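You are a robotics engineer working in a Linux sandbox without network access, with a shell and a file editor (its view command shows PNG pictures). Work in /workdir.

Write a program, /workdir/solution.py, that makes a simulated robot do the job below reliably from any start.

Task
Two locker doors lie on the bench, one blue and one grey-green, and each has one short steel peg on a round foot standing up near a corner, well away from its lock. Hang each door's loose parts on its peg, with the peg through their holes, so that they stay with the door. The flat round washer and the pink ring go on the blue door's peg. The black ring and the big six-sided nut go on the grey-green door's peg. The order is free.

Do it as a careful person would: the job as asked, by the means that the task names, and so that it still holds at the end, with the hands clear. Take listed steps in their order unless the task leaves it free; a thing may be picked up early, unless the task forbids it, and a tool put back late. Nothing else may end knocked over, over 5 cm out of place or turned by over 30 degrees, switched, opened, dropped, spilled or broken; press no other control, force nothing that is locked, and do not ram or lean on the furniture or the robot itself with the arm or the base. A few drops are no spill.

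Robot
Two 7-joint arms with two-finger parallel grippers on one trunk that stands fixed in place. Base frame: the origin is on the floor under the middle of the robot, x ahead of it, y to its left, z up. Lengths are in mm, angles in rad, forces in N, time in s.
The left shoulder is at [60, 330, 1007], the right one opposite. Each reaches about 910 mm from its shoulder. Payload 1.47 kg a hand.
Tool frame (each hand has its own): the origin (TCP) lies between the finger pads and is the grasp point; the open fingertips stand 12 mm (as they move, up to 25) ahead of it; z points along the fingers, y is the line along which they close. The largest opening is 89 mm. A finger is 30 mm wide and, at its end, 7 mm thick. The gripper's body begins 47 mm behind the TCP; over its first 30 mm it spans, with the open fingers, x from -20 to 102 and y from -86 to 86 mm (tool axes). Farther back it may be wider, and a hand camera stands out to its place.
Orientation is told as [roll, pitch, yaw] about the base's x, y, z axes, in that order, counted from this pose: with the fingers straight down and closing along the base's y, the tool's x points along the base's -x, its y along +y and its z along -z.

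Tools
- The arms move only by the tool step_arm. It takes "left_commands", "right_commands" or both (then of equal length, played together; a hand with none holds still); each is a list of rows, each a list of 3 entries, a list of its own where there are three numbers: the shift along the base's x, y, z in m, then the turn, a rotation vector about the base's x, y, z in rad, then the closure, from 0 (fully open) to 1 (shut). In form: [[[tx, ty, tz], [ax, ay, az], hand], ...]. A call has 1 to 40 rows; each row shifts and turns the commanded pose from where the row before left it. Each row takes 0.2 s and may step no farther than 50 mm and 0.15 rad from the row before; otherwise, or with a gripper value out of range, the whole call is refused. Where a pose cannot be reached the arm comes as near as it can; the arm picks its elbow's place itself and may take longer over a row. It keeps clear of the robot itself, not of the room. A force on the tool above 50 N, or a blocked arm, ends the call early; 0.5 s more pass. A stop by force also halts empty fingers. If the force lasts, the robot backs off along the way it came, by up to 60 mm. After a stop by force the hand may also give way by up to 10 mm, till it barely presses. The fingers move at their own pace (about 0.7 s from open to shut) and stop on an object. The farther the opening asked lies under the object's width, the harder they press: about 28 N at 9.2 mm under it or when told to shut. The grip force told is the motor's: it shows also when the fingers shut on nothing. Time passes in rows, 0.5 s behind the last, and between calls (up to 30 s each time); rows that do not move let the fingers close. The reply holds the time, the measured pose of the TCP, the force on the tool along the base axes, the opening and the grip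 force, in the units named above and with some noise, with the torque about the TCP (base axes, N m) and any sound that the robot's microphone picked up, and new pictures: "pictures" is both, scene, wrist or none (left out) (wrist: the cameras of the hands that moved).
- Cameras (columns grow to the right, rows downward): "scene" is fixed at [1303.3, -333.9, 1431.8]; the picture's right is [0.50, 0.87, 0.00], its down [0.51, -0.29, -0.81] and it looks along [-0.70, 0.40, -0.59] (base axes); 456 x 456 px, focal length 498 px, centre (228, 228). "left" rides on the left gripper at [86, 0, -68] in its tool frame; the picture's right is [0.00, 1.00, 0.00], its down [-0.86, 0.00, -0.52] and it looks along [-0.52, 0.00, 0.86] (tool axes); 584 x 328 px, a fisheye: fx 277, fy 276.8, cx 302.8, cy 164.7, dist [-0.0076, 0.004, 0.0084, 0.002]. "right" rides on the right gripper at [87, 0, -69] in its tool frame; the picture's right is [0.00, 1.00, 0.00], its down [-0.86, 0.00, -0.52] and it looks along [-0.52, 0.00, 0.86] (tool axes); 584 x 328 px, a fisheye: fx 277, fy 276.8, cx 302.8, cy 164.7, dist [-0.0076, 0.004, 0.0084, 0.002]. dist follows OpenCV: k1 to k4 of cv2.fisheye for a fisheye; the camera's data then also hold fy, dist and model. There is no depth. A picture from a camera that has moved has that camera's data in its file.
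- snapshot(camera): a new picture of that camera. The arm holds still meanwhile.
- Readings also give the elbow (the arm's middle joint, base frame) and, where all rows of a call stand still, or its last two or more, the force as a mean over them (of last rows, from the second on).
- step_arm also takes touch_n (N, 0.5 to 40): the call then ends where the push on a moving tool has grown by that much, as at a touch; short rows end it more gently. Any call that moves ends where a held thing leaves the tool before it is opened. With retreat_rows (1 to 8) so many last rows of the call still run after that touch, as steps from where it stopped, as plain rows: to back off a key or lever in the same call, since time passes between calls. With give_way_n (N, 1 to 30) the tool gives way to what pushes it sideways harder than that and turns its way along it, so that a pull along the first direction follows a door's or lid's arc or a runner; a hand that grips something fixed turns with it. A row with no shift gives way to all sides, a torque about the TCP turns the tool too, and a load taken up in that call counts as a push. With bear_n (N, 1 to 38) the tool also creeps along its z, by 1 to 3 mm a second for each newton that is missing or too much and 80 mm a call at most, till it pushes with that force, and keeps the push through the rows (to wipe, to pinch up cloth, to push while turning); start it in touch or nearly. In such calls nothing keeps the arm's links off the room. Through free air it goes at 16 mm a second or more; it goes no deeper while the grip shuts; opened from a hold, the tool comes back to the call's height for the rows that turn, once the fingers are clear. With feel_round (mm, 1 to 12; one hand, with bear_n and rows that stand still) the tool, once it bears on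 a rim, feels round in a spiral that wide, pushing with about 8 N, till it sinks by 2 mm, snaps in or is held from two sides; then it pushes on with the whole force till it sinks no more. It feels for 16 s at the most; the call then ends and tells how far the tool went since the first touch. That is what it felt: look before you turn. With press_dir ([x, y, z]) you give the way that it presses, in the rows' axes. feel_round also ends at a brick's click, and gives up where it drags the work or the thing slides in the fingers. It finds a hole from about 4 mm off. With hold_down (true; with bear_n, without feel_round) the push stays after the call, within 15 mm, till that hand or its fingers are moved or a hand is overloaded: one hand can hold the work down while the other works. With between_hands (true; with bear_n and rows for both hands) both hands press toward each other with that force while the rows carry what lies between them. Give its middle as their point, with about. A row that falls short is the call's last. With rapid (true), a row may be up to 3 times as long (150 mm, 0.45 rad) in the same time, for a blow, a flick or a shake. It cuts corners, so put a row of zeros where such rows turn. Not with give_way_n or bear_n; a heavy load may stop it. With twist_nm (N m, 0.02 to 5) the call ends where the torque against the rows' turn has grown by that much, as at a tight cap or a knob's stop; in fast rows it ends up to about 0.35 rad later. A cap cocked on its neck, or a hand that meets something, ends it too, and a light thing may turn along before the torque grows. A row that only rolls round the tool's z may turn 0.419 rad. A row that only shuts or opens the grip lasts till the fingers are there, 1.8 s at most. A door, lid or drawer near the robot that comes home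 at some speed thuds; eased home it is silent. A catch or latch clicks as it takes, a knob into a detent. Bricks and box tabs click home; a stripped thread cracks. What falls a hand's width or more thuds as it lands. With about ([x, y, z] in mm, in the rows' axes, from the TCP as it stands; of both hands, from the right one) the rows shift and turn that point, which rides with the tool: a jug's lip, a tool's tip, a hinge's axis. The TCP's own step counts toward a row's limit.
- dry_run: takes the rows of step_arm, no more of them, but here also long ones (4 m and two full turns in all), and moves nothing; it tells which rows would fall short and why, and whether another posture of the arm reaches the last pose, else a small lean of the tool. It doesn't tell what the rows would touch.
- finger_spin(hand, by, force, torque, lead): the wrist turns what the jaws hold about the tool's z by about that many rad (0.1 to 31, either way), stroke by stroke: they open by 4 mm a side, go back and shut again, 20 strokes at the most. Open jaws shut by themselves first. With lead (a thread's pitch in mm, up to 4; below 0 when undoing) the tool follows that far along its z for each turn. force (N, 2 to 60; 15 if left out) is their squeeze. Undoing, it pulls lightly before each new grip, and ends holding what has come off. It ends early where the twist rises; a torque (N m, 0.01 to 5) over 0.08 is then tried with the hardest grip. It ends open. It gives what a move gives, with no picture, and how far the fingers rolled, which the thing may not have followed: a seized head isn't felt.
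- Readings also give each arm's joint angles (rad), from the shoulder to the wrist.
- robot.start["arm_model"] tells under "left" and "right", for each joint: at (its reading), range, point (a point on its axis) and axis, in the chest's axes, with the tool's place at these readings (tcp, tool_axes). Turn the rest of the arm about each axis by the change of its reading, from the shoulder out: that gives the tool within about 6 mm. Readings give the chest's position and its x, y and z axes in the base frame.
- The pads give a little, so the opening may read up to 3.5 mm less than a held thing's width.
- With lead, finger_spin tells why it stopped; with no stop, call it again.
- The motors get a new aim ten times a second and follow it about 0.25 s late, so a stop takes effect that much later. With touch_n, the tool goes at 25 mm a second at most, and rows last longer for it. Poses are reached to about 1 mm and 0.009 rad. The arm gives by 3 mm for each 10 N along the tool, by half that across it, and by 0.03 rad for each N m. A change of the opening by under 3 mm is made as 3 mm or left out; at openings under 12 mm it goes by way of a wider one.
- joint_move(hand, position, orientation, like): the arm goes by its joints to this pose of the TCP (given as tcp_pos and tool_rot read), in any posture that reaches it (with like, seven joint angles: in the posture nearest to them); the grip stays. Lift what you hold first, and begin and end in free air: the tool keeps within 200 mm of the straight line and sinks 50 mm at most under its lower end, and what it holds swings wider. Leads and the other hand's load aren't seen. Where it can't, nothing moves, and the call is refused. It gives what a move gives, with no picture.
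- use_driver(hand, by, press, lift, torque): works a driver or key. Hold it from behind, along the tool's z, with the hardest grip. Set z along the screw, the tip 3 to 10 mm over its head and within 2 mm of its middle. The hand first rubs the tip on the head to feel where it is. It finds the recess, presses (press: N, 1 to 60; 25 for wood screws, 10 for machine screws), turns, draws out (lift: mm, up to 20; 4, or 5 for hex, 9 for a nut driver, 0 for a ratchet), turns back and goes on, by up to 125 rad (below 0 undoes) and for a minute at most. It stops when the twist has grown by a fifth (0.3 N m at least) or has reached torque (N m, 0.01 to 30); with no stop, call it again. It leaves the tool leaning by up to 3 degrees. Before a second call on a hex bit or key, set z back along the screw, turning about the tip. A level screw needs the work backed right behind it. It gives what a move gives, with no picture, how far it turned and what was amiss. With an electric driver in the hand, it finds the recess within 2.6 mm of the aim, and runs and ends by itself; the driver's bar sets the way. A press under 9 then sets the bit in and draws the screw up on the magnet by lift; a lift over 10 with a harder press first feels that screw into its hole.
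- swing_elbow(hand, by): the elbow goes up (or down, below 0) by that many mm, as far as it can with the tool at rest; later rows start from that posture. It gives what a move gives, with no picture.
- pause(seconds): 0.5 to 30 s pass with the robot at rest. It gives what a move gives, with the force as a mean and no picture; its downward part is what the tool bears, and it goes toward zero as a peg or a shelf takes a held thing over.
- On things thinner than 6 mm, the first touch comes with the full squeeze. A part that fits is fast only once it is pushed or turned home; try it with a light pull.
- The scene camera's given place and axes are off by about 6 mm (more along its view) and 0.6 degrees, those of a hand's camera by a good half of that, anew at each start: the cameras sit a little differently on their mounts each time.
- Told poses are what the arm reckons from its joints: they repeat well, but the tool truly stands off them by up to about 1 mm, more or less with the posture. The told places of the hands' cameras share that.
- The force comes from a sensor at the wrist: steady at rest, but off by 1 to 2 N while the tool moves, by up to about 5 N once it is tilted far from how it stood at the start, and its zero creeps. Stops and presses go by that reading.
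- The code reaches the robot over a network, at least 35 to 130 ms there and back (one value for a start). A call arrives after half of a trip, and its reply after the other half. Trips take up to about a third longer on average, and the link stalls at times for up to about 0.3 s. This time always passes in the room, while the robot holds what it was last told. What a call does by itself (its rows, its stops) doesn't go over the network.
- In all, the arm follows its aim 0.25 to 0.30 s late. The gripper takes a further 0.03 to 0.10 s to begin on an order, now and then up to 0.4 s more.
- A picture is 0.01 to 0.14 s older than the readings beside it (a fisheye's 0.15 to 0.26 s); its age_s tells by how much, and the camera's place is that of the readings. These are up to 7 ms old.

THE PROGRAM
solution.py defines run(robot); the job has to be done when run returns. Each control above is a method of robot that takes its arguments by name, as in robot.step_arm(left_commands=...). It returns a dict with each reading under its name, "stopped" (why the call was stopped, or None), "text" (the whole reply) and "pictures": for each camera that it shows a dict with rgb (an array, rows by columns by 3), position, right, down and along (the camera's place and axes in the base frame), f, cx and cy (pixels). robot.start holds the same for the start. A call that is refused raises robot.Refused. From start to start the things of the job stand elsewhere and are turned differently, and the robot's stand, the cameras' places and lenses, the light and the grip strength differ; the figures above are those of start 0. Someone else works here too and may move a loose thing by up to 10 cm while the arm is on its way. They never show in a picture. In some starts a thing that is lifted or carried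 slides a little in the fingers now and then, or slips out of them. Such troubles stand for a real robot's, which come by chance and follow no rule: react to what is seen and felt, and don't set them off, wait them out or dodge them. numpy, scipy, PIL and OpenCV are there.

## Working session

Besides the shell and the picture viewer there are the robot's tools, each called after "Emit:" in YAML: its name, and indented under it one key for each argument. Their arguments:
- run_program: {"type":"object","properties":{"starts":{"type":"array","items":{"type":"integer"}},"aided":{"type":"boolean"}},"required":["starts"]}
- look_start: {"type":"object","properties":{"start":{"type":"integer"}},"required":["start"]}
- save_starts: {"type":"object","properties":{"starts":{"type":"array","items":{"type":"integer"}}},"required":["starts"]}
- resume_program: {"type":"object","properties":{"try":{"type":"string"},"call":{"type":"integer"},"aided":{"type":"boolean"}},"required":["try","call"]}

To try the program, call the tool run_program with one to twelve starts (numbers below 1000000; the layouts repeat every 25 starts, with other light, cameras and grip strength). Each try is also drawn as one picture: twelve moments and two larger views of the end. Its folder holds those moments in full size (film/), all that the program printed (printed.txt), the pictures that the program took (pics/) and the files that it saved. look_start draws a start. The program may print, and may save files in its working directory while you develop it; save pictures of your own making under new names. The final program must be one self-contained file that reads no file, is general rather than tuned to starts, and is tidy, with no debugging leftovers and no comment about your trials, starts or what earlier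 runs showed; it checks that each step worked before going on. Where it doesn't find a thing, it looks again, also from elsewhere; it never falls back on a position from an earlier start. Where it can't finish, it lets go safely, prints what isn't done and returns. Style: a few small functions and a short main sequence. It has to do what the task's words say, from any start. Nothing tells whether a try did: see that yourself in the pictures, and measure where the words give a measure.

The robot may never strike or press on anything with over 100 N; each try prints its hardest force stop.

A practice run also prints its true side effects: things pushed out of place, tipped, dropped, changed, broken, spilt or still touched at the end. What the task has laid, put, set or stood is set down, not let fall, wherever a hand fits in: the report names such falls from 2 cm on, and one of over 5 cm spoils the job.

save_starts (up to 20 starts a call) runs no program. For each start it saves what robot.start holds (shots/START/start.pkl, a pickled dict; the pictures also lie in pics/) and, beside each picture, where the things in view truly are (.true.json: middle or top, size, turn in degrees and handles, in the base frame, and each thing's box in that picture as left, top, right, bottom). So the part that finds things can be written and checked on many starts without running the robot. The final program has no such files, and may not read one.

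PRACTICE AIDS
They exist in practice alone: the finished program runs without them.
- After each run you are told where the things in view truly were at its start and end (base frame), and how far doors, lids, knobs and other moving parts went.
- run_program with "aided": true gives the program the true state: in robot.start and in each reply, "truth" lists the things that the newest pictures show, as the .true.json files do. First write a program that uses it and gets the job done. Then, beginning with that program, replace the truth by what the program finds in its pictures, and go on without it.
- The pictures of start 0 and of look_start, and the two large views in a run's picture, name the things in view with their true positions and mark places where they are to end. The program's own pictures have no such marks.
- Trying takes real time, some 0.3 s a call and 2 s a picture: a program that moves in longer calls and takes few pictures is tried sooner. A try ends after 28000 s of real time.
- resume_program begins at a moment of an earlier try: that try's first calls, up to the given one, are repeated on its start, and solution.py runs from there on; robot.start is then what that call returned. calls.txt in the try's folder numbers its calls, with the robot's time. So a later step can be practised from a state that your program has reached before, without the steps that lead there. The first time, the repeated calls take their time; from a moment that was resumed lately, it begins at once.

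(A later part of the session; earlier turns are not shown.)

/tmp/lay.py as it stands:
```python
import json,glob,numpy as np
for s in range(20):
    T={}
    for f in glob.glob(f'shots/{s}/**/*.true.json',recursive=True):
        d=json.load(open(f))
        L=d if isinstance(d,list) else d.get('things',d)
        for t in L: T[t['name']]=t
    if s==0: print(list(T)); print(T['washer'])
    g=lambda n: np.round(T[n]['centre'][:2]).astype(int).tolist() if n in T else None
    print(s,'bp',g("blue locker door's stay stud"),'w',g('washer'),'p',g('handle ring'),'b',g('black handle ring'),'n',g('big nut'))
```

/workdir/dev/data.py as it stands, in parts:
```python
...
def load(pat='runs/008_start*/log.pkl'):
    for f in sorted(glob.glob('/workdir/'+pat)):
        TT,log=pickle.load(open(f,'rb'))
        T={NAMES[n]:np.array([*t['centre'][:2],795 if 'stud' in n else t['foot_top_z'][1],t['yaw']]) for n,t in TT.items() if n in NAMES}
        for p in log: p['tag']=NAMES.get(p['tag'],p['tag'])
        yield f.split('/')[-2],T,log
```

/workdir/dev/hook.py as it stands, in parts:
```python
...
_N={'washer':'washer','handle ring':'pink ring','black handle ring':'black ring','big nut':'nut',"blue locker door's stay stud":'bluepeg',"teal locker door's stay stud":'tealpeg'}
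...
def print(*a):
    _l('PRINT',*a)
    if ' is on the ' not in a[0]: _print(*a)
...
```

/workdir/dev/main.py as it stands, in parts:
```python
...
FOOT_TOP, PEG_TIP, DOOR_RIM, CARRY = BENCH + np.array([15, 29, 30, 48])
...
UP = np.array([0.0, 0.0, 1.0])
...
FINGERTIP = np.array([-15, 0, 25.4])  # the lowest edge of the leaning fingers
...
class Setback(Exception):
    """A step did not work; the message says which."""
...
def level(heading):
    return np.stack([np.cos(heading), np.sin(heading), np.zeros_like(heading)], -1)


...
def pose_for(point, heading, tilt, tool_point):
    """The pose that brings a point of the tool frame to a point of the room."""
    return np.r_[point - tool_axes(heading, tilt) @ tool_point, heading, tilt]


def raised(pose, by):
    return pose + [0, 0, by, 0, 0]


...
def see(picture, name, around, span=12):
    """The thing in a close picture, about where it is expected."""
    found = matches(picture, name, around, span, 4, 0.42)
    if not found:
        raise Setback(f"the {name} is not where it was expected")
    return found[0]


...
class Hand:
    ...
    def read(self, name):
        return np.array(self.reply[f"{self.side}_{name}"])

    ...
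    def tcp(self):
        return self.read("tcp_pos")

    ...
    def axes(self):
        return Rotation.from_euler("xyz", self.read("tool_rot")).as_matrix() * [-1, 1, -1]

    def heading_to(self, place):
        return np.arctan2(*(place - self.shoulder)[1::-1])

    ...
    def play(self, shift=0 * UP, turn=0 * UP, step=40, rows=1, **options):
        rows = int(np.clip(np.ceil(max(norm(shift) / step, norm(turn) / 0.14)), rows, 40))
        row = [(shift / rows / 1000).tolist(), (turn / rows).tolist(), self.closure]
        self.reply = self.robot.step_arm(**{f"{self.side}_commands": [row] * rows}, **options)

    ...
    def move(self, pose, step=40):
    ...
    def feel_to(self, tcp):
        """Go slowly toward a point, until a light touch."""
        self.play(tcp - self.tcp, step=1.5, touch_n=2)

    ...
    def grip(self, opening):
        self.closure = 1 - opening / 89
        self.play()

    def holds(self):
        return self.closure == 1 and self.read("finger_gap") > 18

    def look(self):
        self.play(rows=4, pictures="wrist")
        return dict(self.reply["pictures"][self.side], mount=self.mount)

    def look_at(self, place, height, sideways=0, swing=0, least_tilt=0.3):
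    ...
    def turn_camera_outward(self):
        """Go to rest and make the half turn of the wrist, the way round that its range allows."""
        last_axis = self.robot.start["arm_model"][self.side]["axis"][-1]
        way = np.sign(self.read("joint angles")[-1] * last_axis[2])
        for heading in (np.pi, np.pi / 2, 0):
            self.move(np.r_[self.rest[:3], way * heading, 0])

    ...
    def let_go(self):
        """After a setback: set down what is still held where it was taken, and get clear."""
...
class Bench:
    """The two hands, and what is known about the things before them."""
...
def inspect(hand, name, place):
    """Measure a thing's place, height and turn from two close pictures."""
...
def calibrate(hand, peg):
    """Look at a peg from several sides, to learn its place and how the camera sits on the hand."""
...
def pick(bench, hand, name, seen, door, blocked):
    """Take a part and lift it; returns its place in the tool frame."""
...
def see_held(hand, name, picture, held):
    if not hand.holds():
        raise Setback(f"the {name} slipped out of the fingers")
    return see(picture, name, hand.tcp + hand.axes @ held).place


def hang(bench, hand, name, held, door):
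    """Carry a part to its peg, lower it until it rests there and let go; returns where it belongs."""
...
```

```bash
cd /workdir && for r in 002_start0 003_start0 004_start0 005_start3 006_start3 007_start0; do echo == $r; head -c 1800 runs/$r/printed.txt; done
```

```text
== 002_start0
<class 'list'> [{'name': 'washer', 'centre': [722.0, 383.0, 781.0], 'size': [33.0, 33.0, 3.0], 'yaw': 85.0, 'tilt': 0, 'foot_top_z': [780.0, 783.0]}, {'name': "blue locker door's stay stud", 'centre': [754.0, 145.0, 796.0], 'size': [26.0, 25.0, 26.0], 'yaw': -90.0, 'tilt': 0, 'foot_top_z': [783.0, 809.0]}, {'name'
right move [ 429.9 -170.8 1050.6] err [0.2 0.  0. ] 0 q [1.035, -0.307, -0.541, 2.065, -0.161, 1.346, -0.161] elb [60.1, -383.0, 1299.8] t 4.2
right move [ 680 -400 1030] err [ 0.4 -0.5 -0.2] 0.0058 q [0.714, 0.22, -0.899, 1.888, 0.428, 0.607, -0.421] elb [159.2, -297.9, 1285.9] t 6.9
right move [ 680 -150 1030] err [-0.3 -0.4  0.7] 0.0034 q [1.122, 0.33, -0.897, 1.791, 0.159, 0.621, 0.213] elb [152.0, -235.1, 1273.9] t 9.0
dict_keys(['position', 'right', 'down', 'along', 'f', 'cx', 'cy', 'fy', 'dist', 'model', 'age_s', 'rgb', 'tag', 'p', 'R', 'gap', 'side', 'truth'])
right move [ 744.  -325.1  871. ] err [0.3 2.  0. ] 0.0071 q [0.419, 0.588, -0.407, 1.819, 0.693, 0.223, -0.497] elb [253.8, -266.9, 1224.1] t 11.9
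right move [ 744.  -325.1  841. ] err [-0.2 -0.3 -0.6] 0.0047 q [0.34, 0.634, -0.309, 1.819, 0.749, 0.154, -0.576] elb [266.9, -274.0, 1214.1] t 13.7
right move [ 734.  -325.1  838. ] err [-0.3 -0.7 -0.4] 0.0029 q [0.305, 0.913, -0.506, 1.15, 0.426, 1.178, -0.201] elb [314.9, -276.0, 1150.1] t 15.5
right move [ 744.  -325.1  871. ] err [ 0.3 -0.3  1.3] 0.0052 q [0.4, 0.581, -0.387, 1.822, 0.716, 0.215, -0.531] elb [253.0, -269.9, 1224.9] t 17.4
right move [ 840.2 -167.   861. ] err [ 0.3  0.1 -1.6] 0.0105 q [0.466, 0.974, -0.393, 1.187, 0.553, 0.466, -0.295] elb [310.1, -226.9, 1130.8] t 19.1
right move [ 682.5 -123.2  861. ] err [-0.9 -0.6  0.3] 0.0035 q [0.648, 0.504, -0.286, 1.958, 0.67, 0.119, -0.525] elb [217.1, -230.0, 1239.0] t 20.8
right move == 003_start0
right move [ 429.9 -170.8 1050.6] err [0.5 0.2 0.4] 0 q [1.031, -0.305, -0.539, 2.063, -0.159, 1.346, -0.166] elb [60.1, -383.0, 1299.8] t 4.2
right move [ 700 -200  900] err [-0.3 -0.6 -0.4] 0.0052 q [0.583, 0.792, -0.621, 1.215, 0.452, 1.271, -0.028] elb [276.2, -223.9, 1181.9] t 6.5
gap 0 0.0 22.9
right move [ 700 -190  860] err [0.2 0.4 0.4] 0.0046 q [0.597, 0.831, -0.597, 1.262, 0.464, 1.182, -0.023] elb [280.0, -215.9, 1172.0] t 9.0
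right move [ 700 -190  815] err [ 0.5 -0.5  1. ] 0.0059 q [0.607, 0.894, -0.599, 1.299, 0.513, 1.101, -0.04] elb [286.9, -209.1, 1156.9] t 10.0
right move [ 700 -190  815] err [-1.   0.4 -1. ] 0.0041 q [0.609, 0.892, -0.595, 1.307, 0.511, 1.096, -0.049] elb [285.9, -208.0, 1157.1] t 10.8
STOP stopped in row 11 (right hand): the force on the tool changed by as much as was asked; the commanded pose now lies on the row's line, as far along as the tool got
right move [ 700 -190  790] err [-0.8  0.4 15.5] 0 q [0.606, 0.902, -0.588, 1.309, 0.515, 1.08, -0.051] elb [288.1, -208.0, 1154.2] t 13.7
TOUCH bench [ 699.2 -189.6  805.5] [0.0, -0.1, 0.9]
right move [ 700 -190  860] err [ 0.  -0.4  0. ] 0.0062 q [0.599, 0.833, -0.602, 1.264, 0.475, 1.183, -0.03] elb [280.3, -216.1, 1172.0] t 14.9
right move [ 720 -325  860] err [0.6 0.5 0.5] 0.0084 q [0.391, 0.864, -0.625, 1.218, 0.503, 1.21, -0.236] elb [303.1, -262.9, 1165.0] t 16.3
right move [ 720 -325  820] err [-0.7  0.  -0.6] 0.0078 q [0.396, 0.902, -0.604, 1.272, 0.513, 1.117, -0.243] elb [308.0, -258.1, 1154.9] t 17.4
right move [ 720 -325  820] err [1.  0.6 0.1] 0.0068 q [0.393, 0.908, -0.6, 1.262, 0.511, 1.121, -0.248] elb [309.0, -259.0, 1152.8] t 18.3
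STOP stopped in row 14 (right hand): the force on the tool changed by as much as was asked; the commanded pose now lies on the row's line, == 004_start0
right move [ 429.9 -170.8 1050.6] err [ 0.3  0.2 -0.5] 0 q [1.033, -0.305, -0.541, 2.065, -0.159, 1.346, -0.164] elb [60.1, -383.0, 1299.8] t 4.2
right move [ 700 -200  900] err [-0.3  0.1  0.5] 0.0032 q [0.59, 0.794, -0.628, 1.213, 0.454, 1.272, -0.026] elb [276.2, -222.9, 1181.9] t 6.5
right move [ 851.1 -164.5  885.1] err [-0.2  0.3 -0.9] 0.007 q [0.349, 1.063, -0.367, 0.874, 0.606, 0.801, -0.545] elb [328.9, -251.8, 1107.1] t 8.4
gap 55 54.8 0.0
   TRUE over black handle ring [850.0, -165.0, 786.0] 0 [780.0, 792.0] -94.0 [41.0, 36.0, 12.0]
   TRUE over big nut [692.0, -120.0, 786.0] 0 [780.0, 793.0] -154.0 [28.0, 24.0, 13.0]
right move [ 851.1 -164.5  815.1] err [-0.4 -0.5  0.3] 0.0065 q [0.36, 1.166, -0.374, 0.883, 0.67, 0.71, -0.592] elb [337.1, -245.9, 1077.9] t 10.7
right move [ 851.1 -164.5  815.1] err [0.5 0.4 0.1] 0.0031 q [0.356, 1.166, -0.367, 0.883, 0.675, 0.703, -0.597] elb [336.9, -246.9, 1077.0] t 11.6
STOP stopped in row 12 (right hand): the force on the tool changed by as much as was asked; the commanded pose now lies on the row's line, as far along as the tool got
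right move [ 851.1 -164.5  803.1] err [0.7 0.4 4.8] 0 q [0.354, 1.18, -0.361, 0.878, 0.675, 0.695, -0.599] elb [337.9, -247.0, 1073.0] t 14.5
TOUCH black handle ring [ 851.8 -164.1  807.9] [0.2, 0.5, 1.4]
right move [ 851.1 -164.5  810.9] err [ 0.1 -0.5 -0.3] 0.0082 q [0.358, 1.169, -0.367, 0.89, 0.674, 0.691, -0.59] elb [337.0, -246.0, 1076.1] t 15.3
GRIP 35.7 27.9 [0.3, 0.6, 0.3]
   TRUE grip black handle ring [851.0, -167.0, 786.0] 0 [780.0, 792.0] -96.0 [41.0, 36.0, 12.0]
   TRUE grip big nut [692.0, -120.0, 786.0] 0 [780.0, 793.0] -154.0 [28.0, 24.0, 13.0]
right move [ 851.2 -165.   865.6] err [-0.4  0.6  0.3] 0 q [0.361, 1.087, -0.386, 0.885, 0.635, 0.777, -0.552] elb [331.1, -249.1, == 005_start3
right move [ 488.9 -329.8  989.8] err [-0.2  0.5  0. ] 0 q [0.85, -0.216, -0.789, 2.135, -0.166, 1.168, -0.265] elb [69.9, -374.8, 1301.1] t 4.6
right move [ 640 -400  870] err [ 0.1 -0.6 -0.3] 0.0058 q [0.602, 0.419, -0.763, 2.039, 0.654, 0.525, -0.597] elb [208.1, -273.0, 1259.2] t 6.6
Traceback (most recent call last):
  File "solution.py", line 9, in run
    for i in range(2): st('snap',robot.snapshot(camera='right'))
                       ~~^^^^^^^^^^^^^^^^^^^^^^^^^^^^^^^^^^^^^^^
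  File "solution.py", line 8, in st
    def st(tag,r): print(tag,r['right_tcp_pos'],r['right_tool_rot'],r['time_s'])
                             ~^^^^^^^^^^^^^^^^^
KeyError: 'right_tcp_pos'
== 006_start3
right move [ 488.9 -329.8  989.8] err [-0.2  0.5  0. ] 0 q [0.85, -0.216, -0.789, 2.135, -0.166, 1.168, -0.265] elb [69.9, -374.8, 1301.1] t 4.6
right move [ 640 -400  870] err [ 0.1 -0.6 -0.3] 0.0058 q [0.602, 0.419, -0.763, 2.039, 0.654, 0.525, -0.597] elb [208.1, -273.0, 1259.2] t 6.6
['stopped', 'text', 'taken', 'truth', 'pictures'] taken [ 699.2 -400.3  964.9]
['stopped', 'text', 'taken', 'truth', 'pictures'] taken [ 699.2 -400.2  965. ]
['stopped', 'text', 'taken', 'truth', 'pictures'] taken [ 699.1 -400.1  964.9]
pause [640.1, -400.4, 869.8] [-0.003, 0.347, -3.142] 8.3
zero [640.1, -400.4, 869.8] [-0.003, 0.347, -3.142] 9.2
zero [640.1, -400.4, 869.8] [-0.003, 0.347, -3.142] 10.1
[0.5, 0, 0] [640.1, -400.4, 869.8] [-0.003, 0.347, -3.142] 10.9
    [640.1, -400.4, 869.8] [-0.003, 0.347, -3.142] 11.9
[0.5, 0, 0] [641.4, -400.4, 869.8] [-0.003, 0.347, -3.142] 12.7
    [641.4, -400.2, 869.7] [-0.003, 0.347, -3.142] 13.8
[0.5, 0, 0] [641.4, -400.2, 869.8] [-0.003, 0.347, -3.142] 14.6
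    [641.4, -400.2, 869.8] [-0.003, 0.347, -3.142] 15.6
[0, 0.5, 0] [641.4, -400.2, 869.8] [-0.003, 0.347, -3.142] 16.4
    [641.4, -400.2, 869.8] [-0.003, 0.347, -3.142] 17.4
[0, 0.5, 0] [642.3, -399.4, 869.9] [-0.003, 0.345, -3.142] 18.2
    [642.3, -399.5, 869.9] [-0.003, 0.347, -3.142] 19.3
[0, 0.5, 0] [641.6, -398.9, 870.1] [-0.003, 0.347, -3.142] 20.1
    [641.6, -398.9, 870.1] [-0.003, 0.347, -3.142] 21.1
[-1.5, -1.5, 0] [640.2, -400.4, 869.8] [-0.003, 0.347, -3.142] 21.9
    [640.2, -400.3, 869.8] [-0.003, 0.347, -3.142] 23.0
[0, 0, -10] [640.5, -400.6, 859.7] [-0.003, 0.345, -3.142] 23.8
    [640.4, -400.6, 859.7] [-0.003, 0.347, -3.142] 24.9
[0, 0, -10] [640.0, -401.2, 849.7] [-0.003, 0.345, -3.142] 25.7
    [639.7, -400.9, 849.6] [-0.003, 0.347, -3.142] 26.7
[0, 0, 20] [640.0, -== 007_start0
SIDE 0 27 3.0 out 8.6 [-0.1, 0.9, 0.4] [0.01, -0.01, 0.02]
SIDE 0 22 8.0 out 9.3 [-0.3, 0.8, 0.7] [0.01, -0.01, 0.0]
SIDE 0 16 14.0 out 15.8 [0.0, 0.7, 0.3] [0.0, 0.03, -0.01]
SIDE 0 10 20.0 out 15.7 [-0.2, 0.7, -0.1] [0.05, -0.02, 0.01]
SIDE 0 2 28.0 out 15.7 [-0.1, 0.8, 0.3] [0.02, -0.01, 0.01]
SIDE 0.9 26 6.4 out 9.4 [0.3, 2.2, 0.4] [-0.14, 0.1, -0.23]
SIDE 0.9 20 16.1 out 9.2 [0.3, 2.7, 0.3] [-0.12, 0.09, -0.2]
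SIDE 0.9 14 25.7 out 15.9 [0.4, 2.1, 0.4] [-0.14, 0.1, -0.21]
SIDE 0.9 8 35.4 out 15.9 [0.3, 2.5, 0.0] [-0.19, 0.05, -0.27]
SIDE 0.9 2 45.0 out 15.7 [0.4, 2.0, 0.5] [-0.19, 0.08, -0.25]
UNDER 30 corner below rim by 13.7 [1.4, 0.1, 0.2] [0.0, 0.05, -0.04] [1.232, 0.99, -1.077, 1.953, -0.756, -0.347, 1.613]
UNDER 50 corner below rim by 27.7 [0.7, 0.4, 0.2] [-0.02, -0.01, -0.05] [1.145, 1.021, -1.004, 1.871, -0.702, -0.326, 1.555]
UNDER 70 corner below rim by 27.9 [0.1, 0.0, 0.3] [0.01, 0.0, 0.0] [1.056, 1.009, -0.927, 1.798, -0.675, -0.284, 1.484]
UNDER 90 corner below rim by 27.9 [0.6, 0.3, 0.4] [-0.02, -0.01, -0.04] [0.967, 1.005, -0.845, 1.716, -0.651, -0.237, 1.412]
UNDER 110 corner below rim by 27.8 [0.4, 0.2, 0.3] [-0.02, -0.04, -0.06] [0.878, 1.011, -0.761, 1.628, -0.623, -0.19, 1.339]
UNDER 130 corner below rim by 27.7 [1.0, 0.5, 0.8] [-0.02, 0.08, -0.06] [0.789, 1.026, -0.675, 1.532, -0.595, -0.14, 1.264]
UNDER 150 corner below rim by 22.6 [-0.1, 0.0, -0.1] [-0.02, 0.02, -0.03] [0.707, 1.033, -0.593, 1.447, -0.571, -0.089, 1.183]
BESIDE 35 corner above bench 16.2 [0.1, 0.9, 0.1] [-0.08, -0.01, -0.09]
BESIDE 50 corner above bench -0.5 [0.3, 0.7, -0.1] [-0.08, -0.03, -0.1]
BESIDE 65 corner above bench -0.5 [0.0, 0.4, -0.2] [-0.05, -0.09, -0.08]
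BESIDE 80 corner above bench -0.7 [0.4, 0.2, 0.3] [-0.03, 0.0, -0.06]
TILT 0.6 corner above bench -0.9 [0.2, 0.
```

```bash
cd /workdir && cat > dev/exp1.py <<'E'

# ======== experiment ========
def T(n): 
    t=_T[n]; return np.array([*t['centre'][:2],t['foot_top_z'][1]],float)
def TS(n,rel=None):
    t=_T[n]; c=np.array(t['centre'][:2])-(np.array(_T[rel]['centre'][:2]) if rel else 0)
    return f"{n} {c.astype(int).tolist()} yaw {t['yaw']:.0f} tilt {t['tilt']} z {t['foot_top_z']}"
def setup(robot,side,peg):
    bench=Bench(robot)
    for t in robot.start['truth']:
        if t['name'] in _N: _T[_N[t['name']]]=t
    hand=bench.hands[side=='right']; hand.turn_camera_outward()
    bench.rims=np.zeros((0,3))
    door='blue' if peg=='bluepeg' else 'grey-green'
    bench.pegs[door]=hand.pegs[door]=calibrate(hand,np.r_[T(peg)[:2],FOOT_TOP])
    return bench,hand
def washer_exp(robot):
    bench,hand=setup(robot,'left','bluepeg')
    hand.look_at(T('washer'),190)
    V=[(0,'std',0,0,41),(.15,'std',0,0,41),(.15,'std',2,0,41),(.15,'std','bear',0,41),(.15,'std',0,28,41),(.15,'corner',0,0,41),(.35,'std',0,0,41),(.35,'std',2,0,41),(.35,'std','bear',0,41)]
    first=True
    for rep in range(4):
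      for v in V:
        tilt,mode,press,close,opening=v
        w=T('washer'); heading=hand.heading_to(w)+(rep-1.5)*.13
        depth,slope=1.5,np.tan(tilt)+1e-6
        ahead=(min(depth/slope,30*np.cos(tilt))-depth*slope)/2 if mode=='std' else 1.5
        pose=pose_for(w-3*UP-ahead*level(heading),heading,tilt,FINGERTIP)
        try:
            if first: hand.move(raised(pose,55)); first=False
            hand.closure=1-opening/89
            hand.move(raised(pose,12))
            w=see(hand.look(),'washer',w).place
        except Setback as e:
            _print(v,'SKIP',e); continue
        pose=pose_for(w-3*UP-ahead*level(heading),heading,tilt,FINGERTIP)
        hand.feel_to(pose[:3]-5*UP)
        z0=hand.tcp[2]; f0=hand.read('ft_force')[2]; c0=T('washer')
        hand.closure=1-close/89
        if press=='bear':
            hand.closure=1-opening/89; hand.play(rows=3,bear_n=6); f0=hand.read('ft_force')[2]
            hand.closure=1-close/89; hand.play(rows=5,bear_n=6)
        else:
            if press:
                hand.closure=1-opening/89; hand.play(-press*UP,rows=2); f0=hand.read('ft_force')[2]
            hand.closure=1-close/89; hand.play()
        g=hand.read('finger_gap'); z1=hand.tcp[2]; f1=hand.read('ft_force')[2]
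        hand.play((z0+8-hand.tcp[2])*UP,rows=2); g2=hand.read('finger_gap'); up=_T['washer']['foot_top_z']; tl=_T['washer']['tilt']
        _print(v,'OK ' if up[0]>783 else 'BAD',f"dz0 {z0-pose[2]:.1f} f0 {f0} dz {z1-z0:.1f} f1 {f1} gap {g} {g2} G {hand.read('grasp_force')} z {up} t{tl} mv {(T('washer')-c0)[:2]}")
        if up[0]>783: hand.play((z0+.5-hand.tcp[2])*UP,rows=2)
        hand.grip(opening); hand.play(10*UP)
def nest_exp(robot):
    bench,hand=setup(robot,'right','tealpeg'); door='grey-green'
    for attempt in range(4):
        try:
            seen=inspect(hand,'nut',T('nut')); held=pick(bench,hand,'nut',seen,door,[]); tg=hang(bench,hand,'nut',held,door); break
        except Setback as e: _print(e); hand.let_go(); hand.look_at(T('nut'),250)
    bench.hung[door].append('nut'); nut=inspect(hand,'nut',tg); _print('nut',nut,TS('nut','tealpeg'),'peg',hand.pegs[door],'mount',hand.mount.tolist())
    name='black ring'
    blocked=[]
    for attempt in range(5):
        try:
            seen=inspect(hand,name,T(name)); held=pick(bench,hand,name,seen,door,blocked); hand.play(rows=10)
            _print('ring gap',hand.read('finger_gap'),hand.took_at,held,TS(name))
            if not hand.holds(): raise Setback('slip')
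            if hand.read('finger_gap')<36.5: break
            blocked.append(hand.took_at[3]); raise Setback('corners')
        except Setback as e: _print(e); hand.let_go(); hand.look_at(T(name),250)
    peg=bench.pegs[door]; heading,tilt=hand.heading_to(peg),hand.took_at[4]
    hover=nut.place*[1,1,0]+(808+12+6)*UP
    hand.move(pose_for(np.r_[hover[:2],CARRY+12],heading,tilt,held),step=20)
    for i in range(2):
        p=see_held(hand,name,hand.look(),held); held=(p-hand.tcp)@hand.axes; hand.play(hover-p,step=5)
    _print('HOVER t',hand.reply['time_s'],'held',held.tolist(),'heading',heading,'tilt',tilt,'nut',nut.place.tolist(),TS('nut','tealpeg'),TS(name,'tealpeg'))
    for k,(fr,bn) in enumerate([(1,8),(2,10),(3,15)]):
        hand.feel_to(hand.tcp-24*UP); p=see_held(hand,name,hand.look(),held)
        _print('touch',p-nut.place,hand.read('ft_force'),TS('nut','tealpeg'),TS(name,'tealpeg'))
        hand.play(rows=3,bear_n=bn,feel_round=fr,press_dir=[0,0,-1]); txt=hand.reply['text']
        _print(hand.reply['stopped'],[l for l in txt.split('\n') if not l.startswith(('left_','right_','time','chest'))])
        hand.look(); _print('after',hand.read('ft_force'),hand.read('finger_gap'),TS('nut','tealpeg'),TS(name,'tealpeg'))
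        hand.play((hover-hand.tcp-hand.axes@held)*UP,step=3)
        p=see_held(hand,name,hand.look(),held); held=(p-hand.tcp)@hand.axes; hand.play(hover-p,step=5)
def _run(robot):
    w=[t for t in robot.start['truth'] if t['name']=='washer']
    import json
    lay=LAY.get(tuple(round(x) for x in [t for t in robot.start['truth'] if t['name'].startswith('teal') and 'stud' in t['name']][0]['centre'][:2]))
    _print('layout',lay)
    (washer_exp if lay in WASH else nest_exp)(robot)
E
python3 - <<'E'
import json,numpy as np
L={}
for s in range(20):
    d={t['name']:t for t in json.load(open(f'/workdir/shots/{s}/pics/000_scene.true.json'))}
    tp=d.get("teal locker door's stay stud")
    row=[s]
    for n,sh in (('washer',(60,330)),('handle ring',(60,330)),('black handle ring',(60,-330)),('big nut',(60,-330)),("blue locker door's stay stud",(60,330)),("teal locker door's stay stud",(60,-330))):
        t=d.get(n); row.append(f"{t['centre'][:2]} r{np.hypot(*(np.array(t['centre'][:2])-sh)):.0f}" if t else None)
    print(*row)
    if tp: L[tuple(round(x) for x in tp['centre'][:2])]=s
open('/workdir/dev/lay.py','w').write(f"LAY={L}\n")
E
```

```text
Traceback (most recent call last):
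  File "<stdin>", line 4, in <module>
TypeError: string indices must be integers, not 'str'
```

```bash
cd /workdir && python3 - <<'E'
import json,numpy as np
L={}
for s in range(20):
    d={t['name']:t for t in json.load(open(f'/workdir/shots/{s}/pics/000_scene.true.json'))['things']}
    tp=d.get("teal locker door's stay stud")
    row=[s]
    for n,sh in (('washer',(60,330)),('handle ring',(60,330)),('black handle ring',(60,-330)),('big nut',(60,-330)),("blue locker door's stay stud",(60,330)),("teal locker door's stay stud",(60,-330))):
        t=d.get(n); row.append(f"{[int(x) for x in t['centre'][:2]]}r{np.hypot(*(np.array(t['centre'][:2])-sh)):.0f}".replace(' ','') if t else None)
    print(*row)
    if tp: L[tuple(round(x) for x in tp['centre'][:2])]=s
open('/workdir/dev/lay.py','w').write(f"LAY={L}\n")
print(len(L))
E
```

```text
0 [722,383]r664 [624,8]r649 [850,-165]r807 [692,-120]r666 [754,145]r718 [754,-325]r694
1 [817,439]r765 [727,-167]r832 [853,-186]r806 [668,-209]r620 [720,110]r696 [720,-360]r661
2 [532,281]r475 [655,-182]r785 [897,-198]r847 [686,-129]r657 [655,145]r623 [655,-325]r595
3 [691,162]r653 [583,-253]r783 [929,-218]r876 [500,-285]r442 [620,53]r625 [620,-417]r567
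4 [602,218]r553 [586,-300]r821 [869,-281]r810 [551,-500]r520 [670,63]r666 [670,-407]r615
5 [710,529]r680 [548,-88]r643 [766,-102]r742 [596,-142]r568 [620,184]r579 [620,-286]r562
6 [739,430]r686 [555,-82]r644 [806,-138]r770 [614,-175]r575 [639,195]r595 [639,-275]r582
7 [589,397]r533 [703,-176]r818 [797,-225]r744 [631,-243]r578 [620,101]r605 [620,-369]r561
8 [664,369]r605 [728,-143]r819 [906,-168]r861 [537,-160]r506 [591,145]r562 [591,-325]r531
9 [544,185]r505 [556,-241]r756 [758,-296]r699 [703,-306]r643 [620,56]r623 [620,-414]r566
10 [618,264]r562 [643,-177]r773 [808,-179]r763 [604,-275]r547 [670,97]r653 [670,-373]r612
11 [734,435]r682 [685,-193]r815 [860,-134]r824 [569,-172]r533 [670,162]r633 [670,-308]r610
12 [670,274]r613 [707,-203]r838 [800,-166]r758 [505,-148]r481 [620,140]r591 [620,-330]r560
13 [638,447]r590 [554,-170]r703 [806,-265]r749 [617,-170]r580 [620,102]r605 [620,-368]r561
14 [677,497]r639 [628,-158]r749 [857,-237]r802 [667,-246]r613 [670,126]r643 [670,-344]r610
15 [578,538]r558 [621,-137]r730 [765,-173]r722 [597,-230]r546 [559,145]r532 [559,-325]r499
16 [635,392]r578 [615,-187]r758 [895,-244]r839 [771,-226]r719 [608,95]r596 [608,-375]r550
17 [619,511]r588 [703,-206]r837 [831,-156]r790 [525,-129]r507 [620,144]r590 [620,-326]r560
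18 [652,226]r601 [792,-252]r935 [858,-163]r815 [648,-203]r602 [720,105]r697 [720,-365]r661
19 [646,394]r589 [758,-170]r859 [913,-171]r868 [639,-161]r603 [665,145]r633 [665,-325]r605
20
```

```bash
cd /workdir && (cat dev/main.py dev/hook.py dev/lay.py; echo "WASH=(9,2)"; cat dev/exp1.py) > solution.py && python3 -c "import ast;ast.parse(open('solution.py').read())"
```

```text
(no output)
```

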